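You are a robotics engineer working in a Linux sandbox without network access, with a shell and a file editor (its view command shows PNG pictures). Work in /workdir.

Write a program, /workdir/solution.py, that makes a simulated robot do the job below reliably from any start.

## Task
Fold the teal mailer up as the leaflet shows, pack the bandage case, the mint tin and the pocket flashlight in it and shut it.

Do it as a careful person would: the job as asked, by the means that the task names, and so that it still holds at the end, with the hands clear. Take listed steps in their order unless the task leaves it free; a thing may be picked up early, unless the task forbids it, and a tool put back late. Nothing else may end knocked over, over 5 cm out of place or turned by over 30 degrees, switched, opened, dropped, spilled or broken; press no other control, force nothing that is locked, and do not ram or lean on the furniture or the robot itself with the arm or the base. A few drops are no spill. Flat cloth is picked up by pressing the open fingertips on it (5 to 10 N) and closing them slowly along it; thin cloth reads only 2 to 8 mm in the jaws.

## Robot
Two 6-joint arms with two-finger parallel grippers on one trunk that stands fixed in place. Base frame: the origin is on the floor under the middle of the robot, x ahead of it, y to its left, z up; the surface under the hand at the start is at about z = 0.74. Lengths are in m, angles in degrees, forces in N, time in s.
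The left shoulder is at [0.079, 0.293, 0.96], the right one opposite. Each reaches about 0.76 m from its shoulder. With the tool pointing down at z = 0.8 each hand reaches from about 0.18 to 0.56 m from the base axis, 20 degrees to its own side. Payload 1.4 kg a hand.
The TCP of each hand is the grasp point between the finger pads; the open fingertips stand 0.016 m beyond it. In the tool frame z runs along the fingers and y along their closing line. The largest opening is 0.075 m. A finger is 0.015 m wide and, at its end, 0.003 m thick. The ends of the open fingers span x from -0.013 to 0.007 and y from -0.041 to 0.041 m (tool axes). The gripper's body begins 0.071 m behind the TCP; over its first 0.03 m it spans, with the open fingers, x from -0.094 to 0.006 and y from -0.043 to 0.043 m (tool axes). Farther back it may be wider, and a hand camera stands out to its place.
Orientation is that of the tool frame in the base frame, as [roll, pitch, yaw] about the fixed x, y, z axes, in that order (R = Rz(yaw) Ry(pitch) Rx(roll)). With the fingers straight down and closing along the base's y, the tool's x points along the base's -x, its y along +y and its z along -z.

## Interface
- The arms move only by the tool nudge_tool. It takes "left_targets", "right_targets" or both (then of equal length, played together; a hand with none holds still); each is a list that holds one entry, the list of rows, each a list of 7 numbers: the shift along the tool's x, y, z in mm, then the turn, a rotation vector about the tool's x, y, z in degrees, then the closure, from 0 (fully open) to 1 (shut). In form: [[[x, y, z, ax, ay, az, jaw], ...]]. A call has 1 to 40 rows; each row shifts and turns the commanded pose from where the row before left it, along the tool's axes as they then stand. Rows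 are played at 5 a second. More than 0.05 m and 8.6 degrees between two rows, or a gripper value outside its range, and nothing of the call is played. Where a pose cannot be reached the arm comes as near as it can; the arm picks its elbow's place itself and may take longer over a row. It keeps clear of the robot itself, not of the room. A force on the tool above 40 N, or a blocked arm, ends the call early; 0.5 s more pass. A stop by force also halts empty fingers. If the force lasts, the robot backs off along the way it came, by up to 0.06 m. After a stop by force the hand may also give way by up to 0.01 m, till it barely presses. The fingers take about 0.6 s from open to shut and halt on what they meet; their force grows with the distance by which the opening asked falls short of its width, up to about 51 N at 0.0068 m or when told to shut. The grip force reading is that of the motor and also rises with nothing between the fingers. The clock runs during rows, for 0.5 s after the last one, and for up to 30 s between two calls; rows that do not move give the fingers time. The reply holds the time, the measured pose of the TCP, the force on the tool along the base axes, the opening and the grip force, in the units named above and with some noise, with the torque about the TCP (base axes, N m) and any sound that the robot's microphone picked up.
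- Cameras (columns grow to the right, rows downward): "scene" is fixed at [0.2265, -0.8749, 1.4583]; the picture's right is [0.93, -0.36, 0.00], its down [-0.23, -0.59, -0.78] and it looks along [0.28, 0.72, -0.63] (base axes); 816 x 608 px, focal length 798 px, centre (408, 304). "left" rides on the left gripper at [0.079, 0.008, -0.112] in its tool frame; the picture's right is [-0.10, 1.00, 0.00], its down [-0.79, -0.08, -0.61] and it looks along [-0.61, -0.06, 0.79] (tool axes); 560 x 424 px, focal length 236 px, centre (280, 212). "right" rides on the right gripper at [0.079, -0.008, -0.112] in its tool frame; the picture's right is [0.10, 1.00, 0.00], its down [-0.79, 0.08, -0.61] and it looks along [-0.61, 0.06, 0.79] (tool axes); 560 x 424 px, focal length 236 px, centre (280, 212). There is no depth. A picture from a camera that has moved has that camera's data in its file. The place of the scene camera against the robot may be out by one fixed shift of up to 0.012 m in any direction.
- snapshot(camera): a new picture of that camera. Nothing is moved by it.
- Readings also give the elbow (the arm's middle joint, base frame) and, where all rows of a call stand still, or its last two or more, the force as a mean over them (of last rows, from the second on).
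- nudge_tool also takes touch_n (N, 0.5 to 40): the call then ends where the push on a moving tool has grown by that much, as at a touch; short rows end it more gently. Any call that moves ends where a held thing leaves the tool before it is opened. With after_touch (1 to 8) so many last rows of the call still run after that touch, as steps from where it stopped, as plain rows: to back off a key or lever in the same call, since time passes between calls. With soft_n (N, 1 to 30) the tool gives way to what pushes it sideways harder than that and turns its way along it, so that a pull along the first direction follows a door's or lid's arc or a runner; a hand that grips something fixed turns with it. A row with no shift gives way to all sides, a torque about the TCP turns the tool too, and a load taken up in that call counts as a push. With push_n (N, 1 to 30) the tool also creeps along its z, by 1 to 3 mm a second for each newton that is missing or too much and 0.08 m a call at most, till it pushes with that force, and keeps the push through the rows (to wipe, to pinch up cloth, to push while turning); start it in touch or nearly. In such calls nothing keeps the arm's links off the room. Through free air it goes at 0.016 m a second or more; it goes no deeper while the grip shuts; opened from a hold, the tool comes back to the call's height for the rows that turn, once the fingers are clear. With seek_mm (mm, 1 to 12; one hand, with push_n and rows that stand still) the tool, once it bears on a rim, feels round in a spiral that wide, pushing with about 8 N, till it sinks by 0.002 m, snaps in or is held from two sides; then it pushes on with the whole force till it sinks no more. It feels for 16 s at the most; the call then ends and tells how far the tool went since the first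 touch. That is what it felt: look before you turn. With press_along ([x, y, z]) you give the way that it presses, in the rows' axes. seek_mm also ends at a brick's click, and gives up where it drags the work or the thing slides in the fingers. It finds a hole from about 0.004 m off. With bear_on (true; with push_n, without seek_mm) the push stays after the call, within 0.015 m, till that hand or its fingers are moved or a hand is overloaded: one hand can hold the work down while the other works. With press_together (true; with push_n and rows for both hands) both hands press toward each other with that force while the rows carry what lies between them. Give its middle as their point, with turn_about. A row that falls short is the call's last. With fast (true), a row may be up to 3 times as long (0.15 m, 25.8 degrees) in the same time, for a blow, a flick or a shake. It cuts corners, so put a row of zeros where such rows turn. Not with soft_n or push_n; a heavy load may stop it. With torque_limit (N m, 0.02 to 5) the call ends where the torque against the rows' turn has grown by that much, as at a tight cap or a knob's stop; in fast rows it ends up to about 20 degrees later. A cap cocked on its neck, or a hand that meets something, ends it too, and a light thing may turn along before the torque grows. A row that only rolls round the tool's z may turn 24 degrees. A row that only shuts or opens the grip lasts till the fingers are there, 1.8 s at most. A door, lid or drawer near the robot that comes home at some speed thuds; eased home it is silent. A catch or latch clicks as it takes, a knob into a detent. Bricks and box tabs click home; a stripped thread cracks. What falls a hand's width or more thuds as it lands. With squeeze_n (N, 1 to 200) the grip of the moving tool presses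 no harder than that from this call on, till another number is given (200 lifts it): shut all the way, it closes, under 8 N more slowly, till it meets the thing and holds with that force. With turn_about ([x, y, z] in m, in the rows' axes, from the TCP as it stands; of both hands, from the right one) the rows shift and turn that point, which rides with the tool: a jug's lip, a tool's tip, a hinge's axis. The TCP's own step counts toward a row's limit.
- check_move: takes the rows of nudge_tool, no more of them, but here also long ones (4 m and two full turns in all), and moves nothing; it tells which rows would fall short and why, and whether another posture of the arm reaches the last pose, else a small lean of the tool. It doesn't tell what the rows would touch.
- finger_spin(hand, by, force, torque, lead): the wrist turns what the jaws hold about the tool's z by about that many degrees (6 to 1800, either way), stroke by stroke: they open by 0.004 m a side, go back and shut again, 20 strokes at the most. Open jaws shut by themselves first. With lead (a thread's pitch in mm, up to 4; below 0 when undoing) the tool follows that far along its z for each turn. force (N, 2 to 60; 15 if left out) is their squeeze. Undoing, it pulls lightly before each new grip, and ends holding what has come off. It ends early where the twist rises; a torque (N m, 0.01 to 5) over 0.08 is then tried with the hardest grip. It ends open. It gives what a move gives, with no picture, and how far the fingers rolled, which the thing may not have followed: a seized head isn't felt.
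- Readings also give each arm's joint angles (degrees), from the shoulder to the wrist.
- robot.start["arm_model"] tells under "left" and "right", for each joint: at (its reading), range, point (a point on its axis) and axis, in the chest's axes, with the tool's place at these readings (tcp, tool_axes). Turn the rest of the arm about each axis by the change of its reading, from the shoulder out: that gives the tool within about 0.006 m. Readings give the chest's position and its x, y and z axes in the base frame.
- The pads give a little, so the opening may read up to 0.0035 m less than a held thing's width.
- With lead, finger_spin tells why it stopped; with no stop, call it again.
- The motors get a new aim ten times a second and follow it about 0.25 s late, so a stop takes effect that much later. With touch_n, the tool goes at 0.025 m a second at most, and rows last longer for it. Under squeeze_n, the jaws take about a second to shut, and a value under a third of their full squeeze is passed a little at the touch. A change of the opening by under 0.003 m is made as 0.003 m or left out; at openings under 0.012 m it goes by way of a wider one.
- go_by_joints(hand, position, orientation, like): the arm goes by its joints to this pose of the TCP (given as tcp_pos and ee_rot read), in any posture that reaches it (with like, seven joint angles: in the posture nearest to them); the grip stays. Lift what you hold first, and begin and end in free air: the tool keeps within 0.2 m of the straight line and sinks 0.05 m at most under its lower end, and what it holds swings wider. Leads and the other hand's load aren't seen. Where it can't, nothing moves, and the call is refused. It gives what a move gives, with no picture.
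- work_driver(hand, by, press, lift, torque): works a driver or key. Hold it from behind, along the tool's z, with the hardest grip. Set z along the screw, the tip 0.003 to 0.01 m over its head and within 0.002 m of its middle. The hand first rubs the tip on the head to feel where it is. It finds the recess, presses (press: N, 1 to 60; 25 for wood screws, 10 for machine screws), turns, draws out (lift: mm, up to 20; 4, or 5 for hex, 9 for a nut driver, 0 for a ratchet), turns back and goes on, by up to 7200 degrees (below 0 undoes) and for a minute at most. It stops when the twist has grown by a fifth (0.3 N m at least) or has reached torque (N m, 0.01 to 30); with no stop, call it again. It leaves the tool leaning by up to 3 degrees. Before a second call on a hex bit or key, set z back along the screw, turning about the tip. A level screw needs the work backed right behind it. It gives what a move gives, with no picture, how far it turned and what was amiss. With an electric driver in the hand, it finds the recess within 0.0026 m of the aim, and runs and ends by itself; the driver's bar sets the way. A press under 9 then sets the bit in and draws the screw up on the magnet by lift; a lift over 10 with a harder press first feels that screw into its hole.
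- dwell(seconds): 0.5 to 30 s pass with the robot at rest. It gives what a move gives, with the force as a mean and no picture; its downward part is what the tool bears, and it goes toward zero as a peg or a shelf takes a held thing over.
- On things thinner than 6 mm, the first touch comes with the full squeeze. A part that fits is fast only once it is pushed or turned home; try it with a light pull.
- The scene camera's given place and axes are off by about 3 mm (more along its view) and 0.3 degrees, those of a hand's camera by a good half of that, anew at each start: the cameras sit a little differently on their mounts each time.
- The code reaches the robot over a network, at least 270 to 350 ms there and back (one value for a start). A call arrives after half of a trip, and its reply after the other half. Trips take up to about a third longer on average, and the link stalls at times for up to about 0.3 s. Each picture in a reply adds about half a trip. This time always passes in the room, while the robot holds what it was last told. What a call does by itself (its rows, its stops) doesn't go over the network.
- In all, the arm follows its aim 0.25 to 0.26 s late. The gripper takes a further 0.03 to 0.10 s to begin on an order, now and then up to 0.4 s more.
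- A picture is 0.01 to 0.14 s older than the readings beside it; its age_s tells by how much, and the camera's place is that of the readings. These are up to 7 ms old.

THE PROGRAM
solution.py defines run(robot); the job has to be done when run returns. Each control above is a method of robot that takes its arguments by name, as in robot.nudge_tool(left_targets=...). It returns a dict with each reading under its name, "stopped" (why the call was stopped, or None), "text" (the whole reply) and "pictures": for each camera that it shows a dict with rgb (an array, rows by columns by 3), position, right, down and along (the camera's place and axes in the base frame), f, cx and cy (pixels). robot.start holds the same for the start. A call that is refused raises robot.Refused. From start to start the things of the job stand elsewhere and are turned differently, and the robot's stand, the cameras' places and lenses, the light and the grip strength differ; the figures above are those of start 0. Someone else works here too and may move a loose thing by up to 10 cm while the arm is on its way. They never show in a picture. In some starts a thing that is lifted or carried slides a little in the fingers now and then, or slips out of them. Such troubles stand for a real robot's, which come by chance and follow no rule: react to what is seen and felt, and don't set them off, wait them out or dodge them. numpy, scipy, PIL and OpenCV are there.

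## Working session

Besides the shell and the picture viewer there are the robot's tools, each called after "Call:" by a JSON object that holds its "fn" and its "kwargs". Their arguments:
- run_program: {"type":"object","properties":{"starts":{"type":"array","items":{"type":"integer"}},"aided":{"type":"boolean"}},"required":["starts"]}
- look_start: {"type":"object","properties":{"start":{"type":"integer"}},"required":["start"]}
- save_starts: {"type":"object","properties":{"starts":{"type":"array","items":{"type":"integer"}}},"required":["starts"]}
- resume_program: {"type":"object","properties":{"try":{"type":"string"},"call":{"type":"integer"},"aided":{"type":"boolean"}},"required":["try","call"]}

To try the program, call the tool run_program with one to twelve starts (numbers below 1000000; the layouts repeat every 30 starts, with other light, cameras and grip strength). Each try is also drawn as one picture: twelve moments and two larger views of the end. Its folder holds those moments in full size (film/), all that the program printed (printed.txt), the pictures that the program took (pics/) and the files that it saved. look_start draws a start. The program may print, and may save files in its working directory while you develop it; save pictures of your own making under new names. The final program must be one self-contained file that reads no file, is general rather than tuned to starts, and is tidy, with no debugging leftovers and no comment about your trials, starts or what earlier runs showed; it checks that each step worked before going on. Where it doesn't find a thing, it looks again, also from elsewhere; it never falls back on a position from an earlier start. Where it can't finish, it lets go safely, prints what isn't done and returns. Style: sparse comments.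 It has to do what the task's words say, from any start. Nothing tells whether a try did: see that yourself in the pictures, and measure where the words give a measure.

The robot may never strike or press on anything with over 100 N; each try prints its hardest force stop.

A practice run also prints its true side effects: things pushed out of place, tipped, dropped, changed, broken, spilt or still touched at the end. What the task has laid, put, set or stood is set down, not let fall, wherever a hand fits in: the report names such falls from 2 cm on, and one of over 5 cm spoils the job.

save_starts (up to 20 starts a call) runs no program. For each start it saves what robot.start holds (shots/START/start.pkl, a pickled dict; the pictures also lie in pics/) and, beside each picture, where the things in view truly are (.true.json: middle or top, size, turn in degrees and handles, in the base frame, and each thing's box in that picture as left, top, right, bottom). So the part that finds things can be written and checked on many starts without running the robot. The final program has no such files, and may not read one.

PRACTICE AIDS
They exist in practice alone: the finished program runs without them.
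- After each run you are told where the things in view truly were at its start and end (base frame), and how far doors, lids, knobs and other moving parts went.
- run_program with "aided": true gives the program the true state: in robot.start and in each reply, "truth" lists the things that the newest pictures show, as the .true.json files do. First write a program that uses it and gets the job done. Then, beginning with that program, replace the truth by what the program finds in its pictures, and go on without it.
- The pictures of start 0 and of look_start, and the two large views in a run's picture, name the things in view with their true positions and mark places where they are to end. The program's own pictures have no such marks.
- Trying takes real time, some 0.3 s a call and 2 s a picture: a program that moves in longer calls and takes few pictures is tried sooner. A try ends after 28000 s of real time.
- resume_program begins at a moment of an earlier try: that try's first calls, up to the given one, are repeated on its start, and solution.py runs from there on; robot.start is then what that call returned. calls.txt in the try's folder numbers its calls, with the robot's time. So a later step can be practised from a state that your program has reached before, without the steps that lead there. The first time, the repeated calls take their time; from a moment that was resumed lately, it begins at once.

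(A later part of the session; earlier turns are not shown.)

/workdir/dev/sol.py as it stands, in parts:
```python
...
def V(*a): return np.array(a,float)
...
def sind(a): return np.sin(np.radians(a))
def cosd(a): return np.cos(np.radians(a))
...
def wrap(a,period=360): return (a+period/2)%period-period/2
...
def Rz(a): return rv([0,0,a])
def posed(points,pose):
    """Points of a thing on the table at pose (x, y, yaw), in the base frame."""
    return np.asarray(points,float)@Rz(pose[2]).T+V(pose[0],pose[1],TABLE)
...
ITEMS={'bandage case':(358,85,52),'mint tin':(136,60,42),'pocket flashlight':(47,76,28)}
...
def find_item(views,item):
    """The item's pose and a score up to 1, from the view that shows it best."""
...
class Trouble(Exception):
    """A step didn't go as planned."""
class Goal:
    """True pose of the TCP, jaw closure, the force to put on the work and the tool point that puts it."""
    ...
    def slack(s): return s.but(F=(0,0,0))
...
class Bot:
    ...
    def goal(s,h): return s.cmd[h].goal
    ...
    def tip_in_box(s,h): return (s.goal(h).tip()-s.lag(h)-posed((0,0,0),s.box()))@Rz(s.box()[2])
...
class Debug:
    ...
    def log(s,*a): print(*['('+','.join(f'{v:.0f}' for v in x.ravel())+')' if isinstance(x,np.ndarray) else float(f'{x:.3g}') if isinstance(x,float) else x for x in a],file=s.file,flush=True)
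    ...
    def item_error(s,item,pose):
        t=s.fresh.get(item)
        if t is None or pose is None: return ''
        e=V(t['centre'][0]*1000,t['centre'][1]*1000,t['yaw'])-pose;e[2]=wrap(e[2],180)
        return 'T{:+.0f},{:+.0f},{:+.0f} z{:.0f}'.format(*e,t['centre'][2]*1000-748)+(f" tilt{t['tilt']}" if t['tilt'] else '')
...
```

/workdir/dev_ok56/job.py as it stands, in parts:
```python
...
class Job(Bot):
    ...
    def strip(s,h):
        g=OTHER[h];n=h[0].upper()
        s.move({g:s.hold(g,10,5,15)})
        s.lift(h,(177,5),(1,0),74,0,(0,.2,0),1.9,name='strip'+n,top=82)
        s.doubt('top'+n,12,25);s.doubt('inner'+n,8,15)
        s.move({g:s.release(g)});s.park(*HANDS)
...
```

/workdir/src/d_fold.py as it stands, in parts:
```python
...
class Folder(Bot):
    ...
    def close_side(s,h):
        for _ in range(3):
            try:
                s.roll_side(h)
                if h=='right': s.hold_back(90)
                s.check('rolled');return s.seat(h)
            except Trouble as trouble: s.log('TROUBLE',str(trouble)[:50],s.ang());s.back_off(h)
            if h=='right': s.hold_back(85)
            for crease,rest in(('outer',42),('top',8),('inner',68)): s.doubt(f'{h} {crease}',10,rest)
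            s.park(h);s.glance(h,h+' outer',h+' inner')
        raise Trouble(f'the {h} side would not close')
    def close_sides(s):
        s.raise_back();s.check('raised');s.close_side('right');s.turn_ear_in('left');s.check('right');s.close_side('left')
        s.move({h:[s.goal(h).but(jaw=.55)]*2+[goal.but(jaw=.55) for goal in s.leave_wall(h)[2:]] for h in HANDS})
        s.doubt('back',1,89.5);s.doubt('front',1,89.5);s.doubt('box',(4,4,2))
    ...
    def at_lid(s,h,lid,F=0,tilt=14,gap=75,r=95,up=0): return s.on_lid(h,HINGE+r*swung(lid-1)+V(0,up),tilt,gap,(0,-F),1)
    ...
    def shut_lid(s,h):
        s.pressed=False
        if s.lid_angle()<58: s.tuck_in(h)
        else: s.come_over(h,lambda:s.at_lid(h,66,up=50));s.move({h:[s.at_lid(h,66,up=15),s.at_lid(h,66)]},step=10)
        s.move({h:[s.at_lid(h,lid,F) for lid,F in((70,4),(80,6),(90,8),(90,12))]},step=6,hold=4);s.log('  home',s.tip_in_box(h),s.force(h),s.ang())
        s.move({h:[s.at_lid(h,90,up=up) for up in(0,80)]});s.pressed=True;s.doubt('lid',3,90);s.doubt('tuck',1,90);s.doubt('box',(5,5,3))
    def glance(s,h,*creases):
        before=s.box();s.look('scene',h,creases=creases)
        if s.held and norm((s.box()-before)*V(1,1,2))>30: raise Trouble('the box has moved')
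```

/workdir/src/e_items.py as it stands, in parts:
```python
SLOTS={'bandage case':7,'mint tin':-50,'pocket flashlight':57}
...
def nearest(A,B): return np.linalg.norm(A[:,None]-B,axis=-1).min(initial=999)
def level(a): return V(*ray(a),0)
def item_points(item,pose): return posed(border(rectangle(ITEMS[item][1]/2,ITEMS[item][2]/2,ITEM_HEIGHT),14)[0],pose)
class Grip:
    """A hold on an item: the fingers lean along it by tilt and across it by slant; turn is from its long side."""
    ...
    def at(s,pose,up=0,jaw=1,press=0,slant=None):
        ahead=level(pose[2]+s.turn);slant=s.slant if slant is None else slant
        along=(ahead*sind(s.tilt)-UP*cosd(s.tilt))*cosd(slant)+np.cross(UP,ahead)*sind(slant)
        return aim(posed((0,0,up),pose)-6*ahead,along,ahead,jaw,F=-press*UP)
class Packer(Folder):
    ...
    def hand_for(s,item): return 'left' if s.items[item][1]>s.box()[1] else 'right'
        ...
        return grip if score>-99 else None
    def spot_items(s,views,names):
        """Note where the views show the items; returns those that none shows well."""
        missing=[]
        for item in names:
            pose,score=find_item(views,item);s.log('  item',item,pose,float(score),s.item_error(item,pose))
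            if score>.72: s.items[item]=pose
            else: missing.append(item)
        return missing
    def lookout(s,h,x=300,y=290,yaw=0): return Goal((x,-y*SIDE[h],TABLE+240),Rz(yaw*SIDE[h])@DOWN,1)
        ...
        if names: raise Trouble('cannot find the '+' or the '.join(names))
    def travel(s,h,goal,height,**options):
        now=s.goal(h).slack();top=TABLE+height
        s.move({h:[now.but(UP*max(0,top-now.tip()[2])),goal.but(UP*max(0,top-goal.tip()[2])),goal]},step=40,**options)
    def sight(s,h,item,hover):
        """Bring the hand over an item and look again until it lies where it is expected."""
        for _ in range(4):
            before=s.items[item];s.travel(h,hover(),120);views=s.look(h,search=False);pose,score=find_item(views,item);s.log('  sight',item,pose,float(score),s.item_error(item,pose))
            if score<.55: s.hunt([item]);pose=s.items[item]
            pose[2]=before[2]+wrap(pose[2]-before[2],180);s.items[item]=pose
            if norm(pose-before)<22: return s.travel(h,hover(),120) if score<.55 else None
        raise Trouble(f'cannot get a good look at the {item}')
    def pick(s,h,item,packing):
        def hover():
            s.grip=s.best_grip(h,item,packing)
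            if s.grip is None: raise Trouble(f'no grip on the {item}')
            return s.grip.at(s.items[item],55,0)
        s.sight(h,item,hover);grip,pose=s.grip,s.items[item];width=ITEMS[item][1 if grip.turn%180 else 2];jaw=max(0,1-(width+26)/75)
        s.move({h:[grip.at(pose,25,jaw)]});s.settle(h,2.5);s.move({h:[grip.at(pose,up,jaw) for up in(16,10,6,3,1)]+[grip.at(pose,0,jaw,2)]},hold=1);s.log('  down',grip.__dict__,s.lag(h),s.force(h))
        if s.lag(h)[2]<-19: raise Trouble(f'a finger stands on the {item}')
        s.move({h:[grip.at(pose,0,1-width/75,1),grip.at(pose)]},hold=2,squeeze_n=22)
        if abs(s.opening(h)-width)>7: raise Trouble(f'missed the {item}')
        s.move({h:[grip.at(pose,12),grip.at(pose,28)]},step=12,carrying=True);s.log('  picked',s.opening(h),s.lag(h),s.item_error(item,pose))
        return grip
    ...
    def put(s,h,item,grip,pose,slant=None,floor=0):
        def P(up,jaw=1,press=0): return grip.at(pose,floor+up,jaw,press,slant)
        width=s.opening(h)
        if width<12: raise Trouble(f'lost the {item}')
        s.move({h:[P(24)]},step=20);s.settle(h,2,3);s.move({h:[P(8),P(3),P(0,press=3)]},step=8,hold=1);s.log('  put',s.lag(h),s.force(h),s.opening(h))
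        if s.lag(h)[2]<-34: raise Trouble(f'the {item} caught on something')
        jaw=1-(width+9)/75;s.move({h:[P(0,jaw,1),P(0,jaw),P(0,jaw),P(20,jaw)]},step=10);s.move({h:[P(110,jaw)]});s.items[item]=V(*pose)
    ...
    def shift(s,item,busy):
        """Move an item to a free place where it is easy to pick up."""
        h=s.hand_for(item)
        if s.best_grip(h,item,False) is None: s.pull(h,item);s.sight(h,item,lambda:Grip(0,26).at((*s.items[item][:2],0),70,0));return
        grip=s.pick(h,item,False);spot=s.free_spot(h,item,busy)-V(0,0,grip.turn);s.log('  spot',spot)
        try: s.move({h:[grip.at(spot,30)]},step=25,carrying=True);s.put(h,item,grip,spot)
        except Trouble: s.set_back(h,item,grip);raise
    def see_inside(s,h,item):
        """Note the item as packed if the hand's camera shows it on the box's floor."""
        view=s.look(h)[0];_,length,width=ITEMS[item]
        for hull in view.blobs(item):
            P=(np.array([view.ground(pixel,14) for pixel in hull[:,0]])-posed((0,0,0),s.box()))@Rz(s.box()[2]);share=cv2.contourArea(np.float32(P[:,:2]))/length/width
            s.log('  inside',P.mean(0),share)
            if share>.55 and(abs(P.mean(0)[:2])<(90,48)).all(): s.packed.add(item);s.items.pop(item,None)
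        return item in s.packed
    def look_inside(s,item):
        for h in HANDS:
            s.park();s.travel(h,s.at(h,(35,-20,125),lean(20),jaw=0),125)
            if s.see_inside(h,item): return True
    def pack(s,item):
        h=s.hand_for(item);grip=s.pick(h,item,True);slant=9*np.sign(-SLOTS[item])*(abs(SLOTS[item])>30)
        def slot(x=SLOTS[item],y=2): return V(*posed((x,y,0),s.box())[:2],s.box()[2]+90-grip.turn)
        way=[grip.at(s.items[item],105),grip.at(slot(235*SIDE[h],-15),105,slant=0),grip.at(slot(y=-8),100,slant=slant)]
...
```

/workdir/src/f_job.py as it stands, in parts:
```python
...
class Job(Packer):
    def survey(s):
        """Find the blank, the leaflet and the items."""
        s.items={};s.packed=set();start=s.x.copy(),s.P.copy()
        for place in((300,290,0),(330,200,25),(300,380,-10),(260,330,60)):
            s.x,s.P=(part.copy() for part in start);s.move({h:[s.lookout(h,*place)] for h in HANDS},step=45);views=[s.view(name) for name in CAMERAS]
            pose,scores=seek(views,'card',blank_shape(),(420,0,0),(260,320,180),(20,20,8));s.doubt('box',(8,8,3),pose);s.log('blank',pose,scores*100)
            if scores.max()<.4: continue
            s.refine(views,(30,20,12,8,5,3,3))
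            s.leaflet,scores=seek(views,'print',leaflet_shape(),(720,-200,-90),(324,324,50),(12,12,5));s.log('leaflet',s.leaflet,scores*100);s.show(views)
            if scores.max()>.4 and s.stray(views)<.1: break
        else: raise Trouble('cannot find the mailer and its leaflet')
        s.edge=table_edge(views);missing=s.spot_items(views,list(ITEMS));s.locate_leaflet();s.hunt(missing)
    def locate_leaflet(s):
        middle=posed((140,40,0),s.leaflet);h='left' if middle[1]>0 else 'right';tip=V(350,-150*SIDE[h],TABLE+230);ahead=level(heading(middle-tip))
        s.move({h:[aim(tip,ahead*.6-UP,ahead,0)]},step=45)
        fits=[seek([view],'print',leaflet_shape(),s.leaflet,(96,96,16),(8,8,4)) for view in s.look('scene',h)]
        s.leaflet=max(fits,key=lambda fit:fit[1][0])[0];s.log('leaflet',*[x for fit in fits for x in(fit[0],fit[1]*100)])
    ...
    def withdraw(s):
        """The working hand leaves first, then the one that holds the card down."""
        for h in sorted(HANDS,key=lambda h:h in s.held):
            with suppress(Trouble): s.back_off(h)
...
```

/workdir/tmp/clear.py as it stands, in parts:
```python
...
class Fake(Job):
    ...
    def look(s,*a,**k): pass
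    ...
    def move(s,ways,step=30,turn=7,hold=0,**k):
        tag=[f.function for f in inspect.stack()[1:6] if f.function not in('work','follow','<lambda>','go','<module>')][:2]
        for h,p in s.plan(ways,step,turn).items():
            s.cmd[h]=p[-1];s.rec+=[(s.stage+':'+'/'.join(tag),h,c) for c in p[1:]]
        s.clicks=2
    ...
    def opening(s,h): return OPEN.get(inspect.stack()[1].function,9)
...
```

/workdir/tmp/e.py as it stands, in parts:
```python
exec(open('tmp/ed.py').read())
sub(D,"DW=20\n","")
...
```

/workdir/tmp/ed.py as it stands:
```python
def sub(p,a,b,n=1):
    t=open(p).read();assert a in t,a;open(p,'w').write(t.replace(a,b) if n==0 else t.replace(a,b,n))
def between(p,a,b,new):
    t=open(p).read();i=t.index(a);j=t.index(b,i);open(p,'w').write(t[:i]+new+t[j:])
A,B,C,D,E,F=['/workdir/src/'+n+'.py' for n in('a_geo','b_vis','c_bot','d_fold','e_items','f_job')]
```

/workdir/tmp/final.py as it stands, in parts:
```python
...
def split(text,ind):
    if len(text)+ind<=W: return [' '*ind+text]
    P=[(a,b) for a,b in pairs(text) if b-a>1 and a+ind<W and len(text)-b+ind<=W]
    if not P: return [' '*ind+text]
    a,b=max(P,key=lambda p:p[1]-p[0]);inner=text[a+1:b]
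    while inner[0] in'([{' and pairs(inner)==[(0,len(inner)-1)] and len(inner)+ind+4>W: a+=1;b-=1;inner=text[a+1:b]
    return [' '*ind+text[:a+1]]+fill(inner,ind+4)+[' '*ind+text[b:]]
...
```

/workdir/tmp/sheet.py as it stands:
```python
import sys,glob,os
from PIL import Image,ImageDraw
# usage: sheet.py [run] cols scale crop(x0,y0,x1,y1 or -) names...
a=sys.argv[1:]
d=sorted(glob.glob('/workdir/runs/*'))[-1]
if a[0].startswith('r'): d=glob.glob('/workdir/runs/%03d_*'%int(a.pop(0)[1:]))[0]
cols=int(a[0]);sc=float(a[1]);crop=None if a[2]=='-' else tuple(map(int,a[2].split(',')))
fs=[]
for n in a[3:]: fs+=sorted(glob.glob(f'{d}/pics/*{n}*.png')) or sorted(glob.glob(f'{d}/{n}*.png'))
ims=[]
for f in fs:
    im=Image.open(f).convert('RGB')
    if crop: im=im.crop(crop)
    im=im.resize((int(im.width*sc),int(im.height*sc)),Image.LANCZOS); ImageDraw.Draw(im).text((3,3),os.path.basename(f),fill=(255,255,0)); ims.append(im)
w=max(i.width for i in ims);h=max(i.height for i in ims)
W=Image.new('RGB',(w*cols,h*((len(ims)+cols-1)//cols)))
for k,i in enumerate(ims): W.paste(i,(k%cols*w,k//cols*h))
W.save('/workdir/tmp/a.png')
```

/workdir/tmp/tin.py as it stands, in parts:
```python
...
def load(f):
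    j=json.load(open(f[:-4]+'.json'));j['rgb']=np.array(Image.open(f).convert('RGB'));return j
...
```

View /workdir/tmp/a.png

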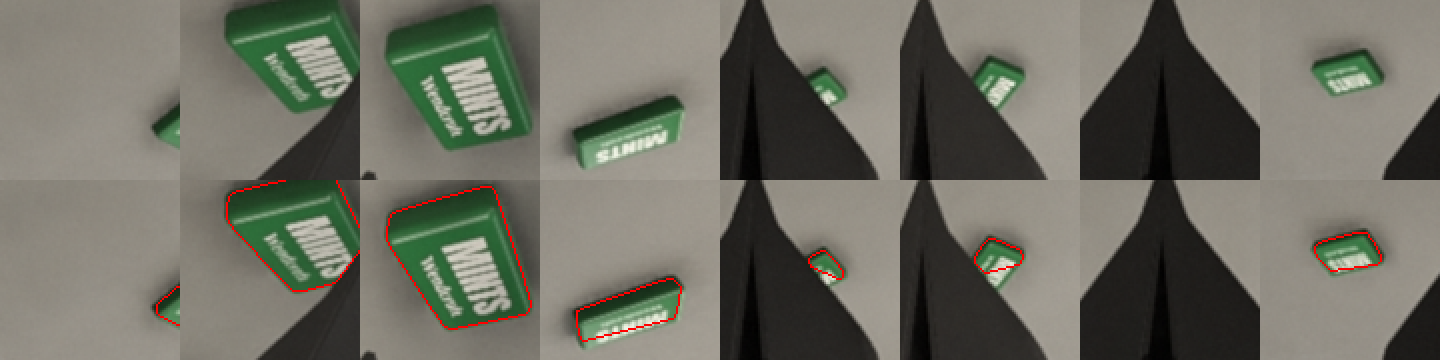

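```bash
cd /workdir; sed -n 643,662p runs/120_start82/calls.txt | tr '\n' ';'; python3 - <<'E'
import sys,pickle;sys.path.insert(0,'/workdir/dev')
from sol import *
for k in(637,707):
    c=pickle.load(open(f'/workdir/runs/120_start82/ck_{k}.pkl','rb'));print(c['T']['mint tin'],c['items'])
E
sed -n '/== clear/,/== place/p' runs/120_start82/log.txt | cut -c1-120; python3 tmp/sheet.py r120 2 1 - 673_left 692_left 2>/dev/null; ls runs | tail -3
```

```text
643 818.1 s snapshot;644 818.8 s check_move;645 820.0 s nudge_tool;646 820.3 s check_move;647 821.3 s nudge_tool;648 821.6 s check_move;649 822.7 s nudge_tool;650 823.0 s check_move;651 825.2 s nudge_tool;652 825.5 s check_move;653 827.6 s nudge_tool;654 827.9 s check_move;655 831.5 s nudge_tool;656 831.8 s check_move;657 835.2 s nudge_tool;658 835.6 s check_move;659 841.0 s nudge_tool;660 841.3 s check_move;661 843.8 s nudge_tool;662 844.1 s snapshot;{'name': 'mint tin', 'centre': [0.603, 0.397, 0.748], 'size': [0.06, 0.042, 0.016], 'yaw': -55.0, 'tilt': 0, 'foot_top_z': [0.74, 0.756]} {'pocket flashlight': array([ 355.       , -405.       ,  -19.6206084]), 'mint tin': array([599.69569181, 397.79591802, -54.        ])}
{'name': 'mint tin', 'centre': [0.552, 0.323, 0.748], 'size': [0.06, 0.042, 0.016], 'yaw': -57.0, 'tilt': 0, 'foot_top_z': [0.74, 0.756]} {'pocket flashlight': array([ 355.       , -405.       ,  -19.6206084]), 'mint tin': array([551.90753669, 317.3944518 , -54.        ])}
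== clear the place 19 cpu7
CK 19 move the pocket flashlight aside 19s
look 22 sight 0.0% (510,110,55)  | T+11,-2,-1
  sight pocket flashlight (356,-309,-46) 0.954 T+14,-1,+0 z0
  down {'turn': 0, 'tilt': 10, 'slant': 0} (2,-1,-1) (-2,-0,8)
  picked 27.5 (0,-1,1) T+13,-2,-1 z25
  spot (355,-405,-20)
  put (4,-2,-0) (-0,0,8) 27.5
look 45 achieve 0.0% (509,110,55)  | T+12,-2,-1
CK 45 move the bandage case aside 51s
look 48 sight 0.0% (511,110,54)  | T+10,-2,-0
  sight bandage case (401,440,14) 0.975 T+11,-3,-1 z0
  down {'turn': 0, 'tilt': 10, 'slant': 0} (1,0,-3) (-1,-2,5)
  picked 51.5 (-1,-1,2) T+12,-1,+0 z23 tilt1
  spot (430,480,26)
  put (1,-0,-3) (2,0,8) 51.5
look 77 achieve 0.0% (511,110,54)  | T+10,-2,-0
== place the blank 77 cpu12
120_start76
120_start82
121_start76
```

```bash
cd /workdir; python3 - <<'E'
exec(open('tmp/ed.py').read())
t=open(E).read()
a=t.index("    def spot_items(");b=t.index("    def travel(")
t=t[:a]+'''    def lookout(s,h,x,y,yaw,jaw=1): return Goal((x,-y*SIDE[h],TABLE+240),Rz(yaw*SIDE[h])@DOWN,jaw)
    def hunt(s,names,views=()):
        """Look for items from one place after another until each shows well; failing that, take its best sighting."""
        best=dict.fromkeys(names,.5)
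        for place in(None,(300,290,0,0),(330,380,25),(330,200,-35,0),(400,300,0),(270,420,-20,0),(300,130,0),(260,330,60,0)):
            if place:
                s.move({h:[s.goal(h).slack().but(UP*max(0,TABLE+200-s.goal(h).p[2])),s.lookout(h,*place)] for h in HANDS},step=45);views=s.look(*CAMERAS)
            for item in names:
                pose,score=find_item(views,item);s.log('  item',item,pose,float(score),s.item_error(item,pose))
                if score>best[item]: best[item],s.items[item]=score,pose
            names=[item for item in names if best[item]<.72]
            if not names: return
        lost=[item for item in names if best[item]==.5]
        if lost: raise Trouble('cannot find the '+' or the '.join(lost))
'''+t[b:]
open(E,'w').write(t)
sub(F,"missing=s.spot_items(views,list(ITEMS));s.locate_leaflet();s.hunt(missing)","s.locate_leaflet();s.hunt(list(ITEMS),views)")
sub(E,"""s.sight(h,item,hover);grip,pose=s.grip,s.items[item];width=ITEMS[item][1 if grip.turn%180 else 2];jaw=max(0,1-(width+26)/75)
        s.move({h:[grip.at(pose,25,jaw)]})""","""s.sight(h,item,hover);s.grasp(h,item,s.grip,s.items[item]);return s.grip
    def grasp(s,h,item,grip,pose,play=26):
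        width=ITEMS[item][1 if grip.turn%180 else 2];jaw=max(0,1-(width+play)/75)
        s.move({h:[grip.at(pose,25,jaw)]})""")
sub(E,"""s.item_error(item,pose))
        return grip
""","""s.item_error(item,pose))
""")
sub(E,"raise Trouble(f'missed the {item}')","s.log('  width',s.opening(h));raise Trouble(f'missed the {item}')")
sub(E,"""            if s.see_inside(h,item): return True
    def pack(s,item):
        h=s.hand_for(item);grip=s.pick(h,item,True);slant=9*np.sign(-SLOTS[item])*(abs(SLOTS[item])>30)
""","""            if s.see_inside(h,item): return h
    def straighten(s,h,item):
        \"\"\"An item that has slipped into the box is set down in its place, if the fingers fit round it.\"\"\"
        pose,score=find_item(s.look(h),item)
        if score<.5: return
        x,y=(pose-s.box())[:2]@Rz(s.box()[2])[:2,:2];skew=wrap(pose[2]-s.box()[2]-90,180);s.log('  straighten',V(x,y,skew),float(score))
        if abs(x)>76 or abs(y)>22 or abs(skew)>25: return
        grip=Grip(0,26,slant_at(x));pose[2]=s.box()[2]+90+skew;s.move({h:[grip.at(pose,up,1-(ITEMS[item][2]+14)/75) for up in(110,70)]});s.glance(h)
        s.grasp(h,item,grip,pose,14);s.put(h,item,grip,V(*posed((SLOTS[item],2,0),s.box())[:2],s.box()[2]+90),slant_at(SLOTS[item]),CARD)
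    def pack(s,item):
        h=s.hand_for(item);grip=s.pick(h,item,True);slant=slant_at(SLOTS[item])
""")
sub(E,"def level(a):","def slant_at(x): return -9*np.sign(x)*(abs(x)>30)\ndef level(a):")
sub(F,"""            except Trouble:
                s.withdraw()
                if not s.look_inside(item): s.hunt([item])
""","""            except Trouble as trouble:
                s.log('TROUBLE',str(trouble)[:50]);s.withdraw();h=s.look_inside(item)
                if not h: return s.hunt([item])
                s.packed.remove(item)
                try: s.straighten(h,item)
                except Trouble as trouble: s.log('TROUBLE',str(trouble)[:50]);s.withdraw()
                if not s.look_inside(item): s.hunt([item])
""")
E
grep -n "s.items.pop\|s.items\[item\]=V" src/e_items.py | cut -c1-80; PRE='s.probe=0;s.slips=[1.99,1.9,1.97]' tmp/rs 120_start76 548 'pack the bandage'
```

```text
84:        jaw=1-(width+9)/75;s.move({h:[P(0,jaw,1),P(0,jaw),P(0,jaw),P(20,jaw)]
120:            if share>.55 and(abs(P.mean(0)[:2])<(90,48)).all(): s.packed.add
```

Call:
{"fn": "resume_program", "kwargs": {"try": "120_start76", "call": 548, "aided": true}}

```text
start 76: the program ran to its end; ended at 1072 s after 167 calls; force stops 0; side effects: wb tin was dropped, not set down; wb light was dropped, not set down; mint tin was let fall 9 cm into its place; pocket flashlight was let fall 8 cm into its place; picture: runs/122_start76/film.png
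truly, at the start (base frame, m): teal mailer middle [0.285, 0.002, 0.741], turned -113.0 degrees; bandage case middle [0.529, 0.183, 0.748], turned -178.0 degrees; teal mailer inside top [0.289, 0.001, 0.743], turned -113.0 degrees; mint tin middle [0.514, 0.372, 0.748], turned 134.0 degrees; pocket flashlight middle [0.351, -0.283, 0.748], turned -65.0 degrees; teal mailer left inner wall middle [0.371, 0.201, 0.741], turned to 0.0 degrees (shut 90.0, open 0.0); teal mailer right back ear middle [0.323, -0.153, 0.741], turned to 0.0 degrees (shut 90.0, open 0.0); teal mailer left wall top middle [0.356, 0.166, 0.741], turned to 0.0 degrees (shut 90.0, open 0.0); teal mailer right outer wall middle [0.23, -0.125, 0.741], turned to 0.0 degrees (shut 90.0, open 0.0); teal mailer left outer wall middle [0.34, 0.13, 0.741], turned to 0.0 degrees (shut 90.0, open 0.0); teal mailer back wall middle [0.374, -0.036, 0.741], turned to -0.0 degrees (shut 90.0, open 0.0); teal mailer right wall top middle [0.215, -0.161, 0.741], turned to 0.0 degrees (shut 90.0, open 0.0); teal mailer left front ear middle [0.248, 0.157, 0.741], turned to -0.0 degrees (shut 90.0, open 0.0); teal mailer right lid wing middle [0.415, -0.183, 0.741], turned to 0.0 degrees (shut 90.0, open 0.0); teal mailer right inner wall middle [0.2, -0.196, 0.741], turned to 0.0 degrees (shut 90.0, open 0.0); teal mailer lid middle [0.462, -0.074, 0.741], turned to -0.0 degrees (shut 90.0, open 0.0)
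truly, at the end (base frame, m): teal mailer middle [0.424, -0.01, 0.741], turned -80.0 degrees; bandage case middle [0.412, -0.01, 0.751], turned -171.0 degrees; teal mailer inside top [0.428, -0.009, 0.743], turned -80.0 degrees; pocket flashlight middle [0.426, -0.075, 0.751], turned 12.0 degrees; teal mailer left wall top middle [0.406, 0.088, 0.813], turned to 86.7 degrees (shut 90.0, open 0.0); teal mailer left lid wing middle [0.404, 0.08, 0.795], turned to 89.0 degrees (shut 90.0, open 0.0); teal mailer right wall top middle [0.442, -0.109, 0.813], turned to 89.0 degrees (shut 90.0, open 0.0); teal mailer left outer wall middle [0.405, 0.092, 0.777], turned to 89.6 degrees (shut 90.0, open 0.0); teal mailer right lid wing middle [0.438, -0.102, 0.795], turned to 89.0 degrees (shut 90.0, open 0.0); teal mailer right outer wall middle [0.443, -0.112, 0.777], turned to 89.6 degrees (shut 90.0, open 0.0); teal mailer tuck flap middle [0.367, -0.021, 0.798], turned to 97.5 degrees (shut 90.0, open 0.0); teal mailer front wall middle [0.363, -0.021, 0.777], turned to 89.5 degrees (shut 90.0, open 0.0); teal mailer lid middle [0.425, -0.01, 0.821], turned to 80.9 degrees (shut 90.0, open 0.0); leaflet middle [0.594, -0.408, 0.873], turned -85.0 degrees
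truly, parts that move: teal mailer left inner wall turns from 90 (shut) to 0 (open) degrees: 0 at the start, 0 to 92.7 on the way, 92.7 at the end; teal mailer right back ear turns from 90 (shut) to 0 (open) degrees: 0 at the start, 0 to 89.5 on the way, 89.5 at the end; teal mailer left wall top turns from 90 (shut) to 0 (open) degrees: 0 at the start, 0 to 88.5 on the way, 86.7 at the end; teal mailer right outer wall turns from 90 (shut) to 0 (open) degrees: 0 at the start, 0 to 90.3 on the way, 89.6 at the end; teal mailer left outer wall turns from 90 (shut) to 0 (open) degrees: 0 at the start, 0 to 90.3 on the way, 89.6 at the end; teal mailer back wall turns from 90 (shut) to 0 (open) degrees: -0 at the start, -0 to 91.1 on the way, 90.8 at the end; teal mailer right wall top turns from 90 (shut) to 0 (open) degrees: 0 at the start, 0 to 90.3 on the way, 89 at the end; teal mailer left front ear turns from 90 (shut) to 0 (open) degrees: -0 at the start, -0 to 90 on the way, 89.6 at the end
```

```bash
cd /workdir; grep -v "^look.*\(achieve\|glance\|sight\)" runs/122_start76/log.txt | cut -c1-130 | grep -v "^  follow (-\?[0-9]*,[0-9]*,12[0-9])"
```

```text
== pack the bandage case 548 cpu0
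CK 548 pack the bandage case 727s
  sight bandage case (406,443,22) 0.853 T+20,-14,-2 z0
  down {'turn': 0, 'tilt': 26, 'slant': 0} (1,0,-4) (-2,-2,10)
  picked 51.5 (3,-1,1) T+18,-12,-2 z20 tilt1
INJECT slip 1.99
TROUBLE the held thing left the tool
look 561 see_inside 0.4% (401,30,-90)  | T+15,-9,-1
  inside (-2,1,14) 0.772
look 562 straighten 0.4% (401,30,-90)  | T+15,-9,-1
look 565 see_inside 0.4% (401,30,-90)  | T+15,-9,-1
  inside (0,0,14) 0.785
== pack the mint tin 569 cpu2
CK 569 pack the mint tin 776s
  sight mint tin (492,383,-46) 0.859 T+22,-11,+0 z0
  down {'turn': 0, 'tilt': 26, 'slant': 0} (1,-2,-3) (-2,-1,6)
  picked 41.4 (4,-0,3) T+19,-12,-1 z18 tilt1
EXTRA 577 heard thud
INJECT slip 1.9
TROUBLE the held thing left the tool
look 582 see_inside 0.5% (401,30,-90)  | T+15,-9,-1
  inside (-67,-1,14) 0.707
look 583 straighten 0.4% (401,30,-90)  | T+15,-9,-1
look 586 see_inside 0.5% (401,30,-90)  | T+15,-9,-1
  inside (-69,-5,14) 0.713
== pack the pocket flashlight 590 cpu3
CK 590 pack the pocket flashlight 827s
  sight pocket flashlight (341,-276,-64) 0.952 T+10,-7,-1 z0
  down {'turn': 0, 'tilt': 26, 'slant': 0} (0,-0,-3) (-2,2,8)
  picked 27.4 (-1,-1,-1) T+10,-7,-1 z25
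EXTRA 599 heard thud
INJECT slip 1.97
TROUBLE the held thing left the tool
look 604 see_inside 0.5% (401,30,-90)  | T+15,-9,-1
  inside (62,-0,14) 0.929
  inside (-50,-32,14) 0.0335
  inside (-88,-32,14) 0.0186
  inside (-114,-31,14) 0.0202
look 605 straighten 0.5% (401,30,-90)  | T+15,-9,-1
look 608 see_inside 0.5% (401,30,-90)  | T+15,-9,-1
  inside (106,-32,14) 0.0271
  inside (63,3,14) 0.957
  inside (-87,-32,14) 0.0246
  inside (-114,-32,14) 0.0182
== fold the right wing 612 cpu4
CK 612 fold the right wing 880s
  wall 9.0 (1,-1,2) | T+15,-8,-1
look 620 carry 0.3% (415,0,-102)  | T+15,-9,-2
  searched 0.0648 0.0713 (412,2,-103)
  flat 7.9 | T+11,-8,-1 RLW=172
== fold the left wing 638 cpu6
CK 638 fold the left wing 927s
  wall 9.0 (1,-0,1) | T+11,-9,-1
look 646 carry 0.7% (418,-1,-79)  | T+14,-9,-1
  flat 8.3 | T+14,-10,-1 LLW=172
== fold the tuck 665 cpu7
CK 665 fold the tuck 975s
  stop (-66,70,-1) (-1,0,8) | T+13,-7,-0
  searched 0.024 0.024 (417,2,-78)
  pinch 2.2 | T+17,-8,-0 t2 L=7 TF=19
  swung (1,1,3) 2.2 | T+16,-7,-0 TF=78
  open (1,1,-1) | T+16,-7,-0 TF=83
  follow (37,11,177) (-2,1,1) 41.4 | T+16,-7,-0 TF=104
  follow (37,15,170) (-2,0,-1) 41.4 | T+16,-7,-0 TF=115
== shut the lid 685 cpu9
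CK 685 shut the lid 1014s
  stop (-66,72,-1) (0,2,8) | T+14,-9,-1
  searched 0.0272 0.0272 (419,3,-78)
  follow (10,6,199) (-0,-1,-1) 74.9 | T+14,-10,-1 L=6 TF=75
  follow (11,-3,177) (-1,-6,-1) 74.9 | T+14,-10,-1 L=11 TF=97
  follow (10,-7,175) (-0,-2,1) 74.9 | T+14,-10,-1
  follow (9,-14,148) (1,-7,0) 54.0 | T+14,-10,-1 L=14 TF=119
  follow (10,-16,145) (0,-5,3) 54.0 | T+14,-10,-1
  follow (9,-17,145) (1,-5,3) 54.0 | T+14,-10,-1
  lid (8,-10,147) 43.2 | T+12,-11,-1 TF=126
  down (-6,-2,-2) 43.2 | T+9,-11,-1 L=27
  down (0,0,2) 34.9 | T+9,-11,-1 L=44
  down (3,1,3) 34.9 | T+9,-11,-1 L=52
  down (3,1,4) 34.9 | T+10,-11,-1 L=58
  down (4,1,5) 34.9 | T+10,-11,-1 L=63
  out (10,-28,105) (2,1,6) 49.0 | T+10,-11,-1 L=68 TF=104
  home (9,-35,81) (-2,-1,18) | T+5,-14,-2 L=81 TF=98
CK 715 END 1070s
| T+16,-11,-2
```

```bash
cd /workdir; cat > tmp/ins.py <<'E'
import sys,glob,pickle;sys.path.insert(0,'/workdir/dev')
from sol import *
for d in sys.argv[1:]:
    L=[l.split() for l in open(d+'/log.txt') if l.startswith('CK') and ' wing' in l]
    if not L: continue
    c=pickle.load(open(f'{d}/ck_{int(L[0][1]):03d}.pkl','rb'));T=c['T'];m=T['teal mailer'];o=[]
    for it in SLOTS:
        t=T[it];p=(V(*t['centre'])-V(*m['centre']))*1000@Rz(m['yaw']);k=wrap(t['yaw']-m['yaw']-90,180);e=abs(p[0])+ITEMS[it][2]/2*cosd(k)+ITEMS[it][1]/2*abs(sind(k))
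        o.append(f"{p[0]:4.0f},{p[1]:3.0f},{k:3.0f} e{e:.0f}")
    print(d[5:].ljust(13),' | '.join(o),[l.split('|')[0].strip() for l in open(d+'/log.txt') if l.startswith('  home')])
E
python3 tmp/ins.py runs/112* runs/12[0-2]*
```

```text
112_start100     8,  1, -2 e35 |  -49,  4, -2 e71 |   58,  3,  2 e73 ['home (-12,-42,65) (-1,0,14)']
112_start61      7,  2, -1 e34 |  -51,  4, -2 e73 |   58, -0,  0 e72 ['home (-13,-41,68) (0,-0,14)']
112_start67      8,  1, -1 e35 |  -49,  2, -1 e71 |   59,  2,  1 e74 ['home (-11,-40,66) (-0,-0,13)']
112_start68      7, -1, -1 e34 |  -54, 11, -2 e76 |   59, -3,  3 e75 ['home (-12,-41,67) (1,-1,13)']
112_start71      7, -2, -1 e34 |  -52, -1, -1 e74 |   58, -2,  2 e73 ['home (-12,-43,68) (0,-0,13)']
112_start72      7,  3, -1 e34 |  -51,  8, -1 e72 |   58,  2,  2 e73 ['home (-13,-43,66) (-1,1,12)']
112_start73     10,  4,  0 e36 |  -48,  1, -1 e70 |   60,  5,  1 e75 ['home (-12,-45,66) (-0,-0,14)']
112_start74      7,  4, -1 e34 |  -50,  6, -1 e71 |   57,  2,  2 e72 []
112_start75      9, 11,  0 e35 |  -50, -1, -2 e72 |   58,  4,  1 e73 ['home (-13,-40,66) (1,-1,13)']
112_start77      7,  1, -1 e34 |  -51, 10, -2 e73 |   57, -4,  2 e72 ['home (-9,-45,62) (0,-0,12)']
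112_start78      8, -0, -1 e35 |  -51, -1, -1 e73 |   58, -0,  1 e73 ['home (-12,-44,65) (-0,-1,14)']
112_start80      7, -1,  0 e33 |  -52, -2, -1 e74 |   58, -2,  1 e73 ['home (-10,-41,67) (-0,0,13)']
120_start76      8, -1, -1 e35 |  -51,  7, -2 e73 |   59,  0,  2 e74 ['home (-9,-40,68) (-0,0,14)']
120_start82      5, -1, -1 e32 |  -53,  4, -2 e75 |   59,  5,  2 e75 ['home (-12,-43,65) (-0,1,12)']
121_start76      8,  2, -1 e35 |  -51,  7, -2 e73 |   66,-12,  1 e81 ['home (-10,-42,64) (1,-0,11)']
122_start76     -2,-12, -1 e29 |  -71,-12,  0 e92 |   63,-12,  1 e78 ['home (9,-35,81) (-2,-1,18)']
```

```bash
cd /workdir; python3 - <<'E'
exec(open('tmp/ed.py').read())
sub(E,"if score<.5: return\n        x,y","if score<.25: return\n        x,y")
sub(E,"if abs(x)>76 or abs(y)>22","if abs(x)+ITEMS[item][2]/2>84 or abs(y)>22")
sub(D,"""s.move({h:[s.at_lid(h,90,up=up) for up in(0,80)]});s.pressed=True;""","""s.pressed=s.tip_in_box(h)[2]<75;s.move({h:[s.at_lid(h,90,up=up) for up in(0,80)]});""")
E
PRE='s.probe=0;s.slips=[1.99,1.97,1.97]' tmp/rs 120_start76 548 'pack the bandage'
```

```text
(no output)
```

Call:
{"fn": "resume_program", "kwargs": {"try": "120_start76", "call": 548, "aided": true}}

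```text
start 76: the program ran to its end; ended at 1126 s after 203 calls; force stops 0; side effects: wb tin was dropped, not set down; wb light was dropped, not set down; mint tin was let fall 9 cm into its place; pocket flashlight was let fall 9 cm into its place; picture: runs/123_start76/film.png
truly, at the start (base frame, m): teal mailer middle [0.285, 0.002, 0.741], turned -113.0 degrees; bandage case middle [0.529, 0.183, 0.748], turned -178.0 degrees; teal mailer inside top [0.289, 0.001, 0.743], turned -113.0 degrees; mint tin middle [0.514, 0.372, 0.748], turned 134.0 degrees; pocket flashlight middle [0.351, -0.283, 0.748], turned -65.0 degrees; teal mailer left inner wall middle [0.371, 0.201, 0.741], turned to 0.0 degrees (shut 90.0, open 0.0); teal mailer right back ear middle [0.323, -0.153, 0.741], turned to 0.0 degrees (shut 90.0, open 0.0); teal mailer left wall top middle [0.356, 0.166, 0.741], turned to 0.0 degrees (shut 90.0, open 0.0); teal mailer right outer wall middle [0.23, -0.125, 0.741], turned to 0.0 degrees (shut 90.0, open 0.0); teal mailer left outer wall middle [0.34, 0.13, 0.741], turned to 0.0 degrees (shut 90.0, open 0.0); teal mailer back wall middle [0.374, -0.036, 0.741], turned to -0.0 degrees (shut 90.0, open 0.0); teal mailer right wall top middle [0.215, -0.161, 0.741], turned to 0.0 degrees (shut 90.0, open 0.0); teal mailer left front ear middle [0.248, 0.157, 0.741], turned to -0.0 degrees (shut 90.0, open 0.0); teal mailer right lid wing middle [0.415, -0.183, 0.741], turned to 0.0 degrees (shut 90.0, open 0.0); teal mailer right inner wall middle [0.2, -0.196, 0.741], turned to 0.0 degrees (shut 90.0, open 0.0); teal mailer lid middle [0.462, -0.074, 0.741], turned to -0.0 degrees (shut 90.0, open 0.0)
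truly, at the end (base frame, m): teal mailer left wall top middle [0.405, 0.086, 0.813], turned to 86.6 degrees (shut 90.0, open 0.0); teal mailer right wall top middle [0.437, -0.112, 0.813], turned to 88.9 degrees (shut 90.0, open 0.0); teal mailer left outer wall middle [0.404, 0.089, 0.777], turned to 89.6 degrees (shut 90.0, open 0.0); teal mailer left lid wing middle [0.407, 0.078, 0.784], turned to 89.2 degrees (shut 90.0, open 0.0); teal mailer left inner wall middle [0.405, 0.082, 0.778], turned to 92.8 degrees (shut 90.0, open 0.0); teal mailer right outer wall middle [0.438, -0.115, 0.777], turned to 89.6 degrees (shut 90.0, open 0.0); teal mailer right lid wing middle [0.437, -0.104, 0.784], turned to 89.5 degrees (shut 90.0, open 0.0); teal mailer right inner wall middle [0.437, -0.108, 0.778], turned to 90.5 degrees (shut 90.0, open 0.0); teal mailer front wall middle [0.36, -0.023, 0.777], turned to 89.3 degrees (shut 90.0, open 0.0); teal mailer tuck flap middle [0.363, -0.023, 0.776], turned to 88.5 degrees (shut 90.0, open 0.0); teal mailer lid middle [0.421, -0.013, 0.81], turned to 91.2 degrees (shut 90.0, open 0.0); leaflet middle [0.594, -0.408, 0.873], turned -85.0 degrees
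truly, parts that move: teal mailer left inner wall turns from 90 (shut) to 0 (open) degrees: 0 at the start, 0 to 92.8 on the way, 92.8 at the end; teal mailer right back ear turns from 90 (shut) to 0 (open) degrees: 0 at the start, 0 to 89.6 on the way, 89.6 at the end; teal mailer left wall top turns from 90 (shut) to 0 (open) degrees: 0 at the start, 0 to 88.5 on the way, 86.6 at the end; teal mailer right outer wall turns from 90 (shut) to 0 (open) degrees: 0 at the start, 0 to 90.3 on the way, 89.6 at the end; teal mailer left outer wall turns from 90 (shut) to 0 (open) degrees: 0 at the start, 0 to 90.3 on the way, 89.6 at the end; teal mailer back wall turns from 90 (shut) to 0 (open) degrees: -0 at the start, -0 to 91.1 on the way, 91 at the end; teal mailer right wall top turns from 90 (shut) to 0 (open) degrees: 0 at the start, 0 to 90.3 on the way, 88.9 at the end; teal mailer left front ear turns from 90 (shut) to 0 (open) degrees: -0 at the start, -0 to 90 on the way, 89.6 at the end
```

```bash
cd /workdir; ls; ls runs | tail -8; grep -n -i -E "straighten|TROUBLE|slip" runs/123_start76/log.txt | head -50
```

```text
dev
dev_ok56
pics
runs
shots
solution.py
src
start0
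tmp
117_start99
118_start82
119_start82
120_start76
120_start82
121_start76
122_start76
123_start76
7:INJECT slip 1.99
8:TROUBLE the held thing left the tool
11:look 562 straighten 0.4% (401,30,-90)  | T+15,-9,-1
12:  straighten (-1,-14,-0) 0.448
28:INJECT slip 1.97
29:TROUBLE the held thing left the tool
32:look 599 straighten 0.5% (401,30,-90)  | T+15,-9,-1
33:  straighten (-57,1,-0) 0.387
47:INJECT slip 1.97
48:TROUBLE the held thing left the tool
54:look 634 straighten 0.5% (401,30,-90)  | T+15,-7,-1
55:  straighten (80,-12,78) 0.516
```

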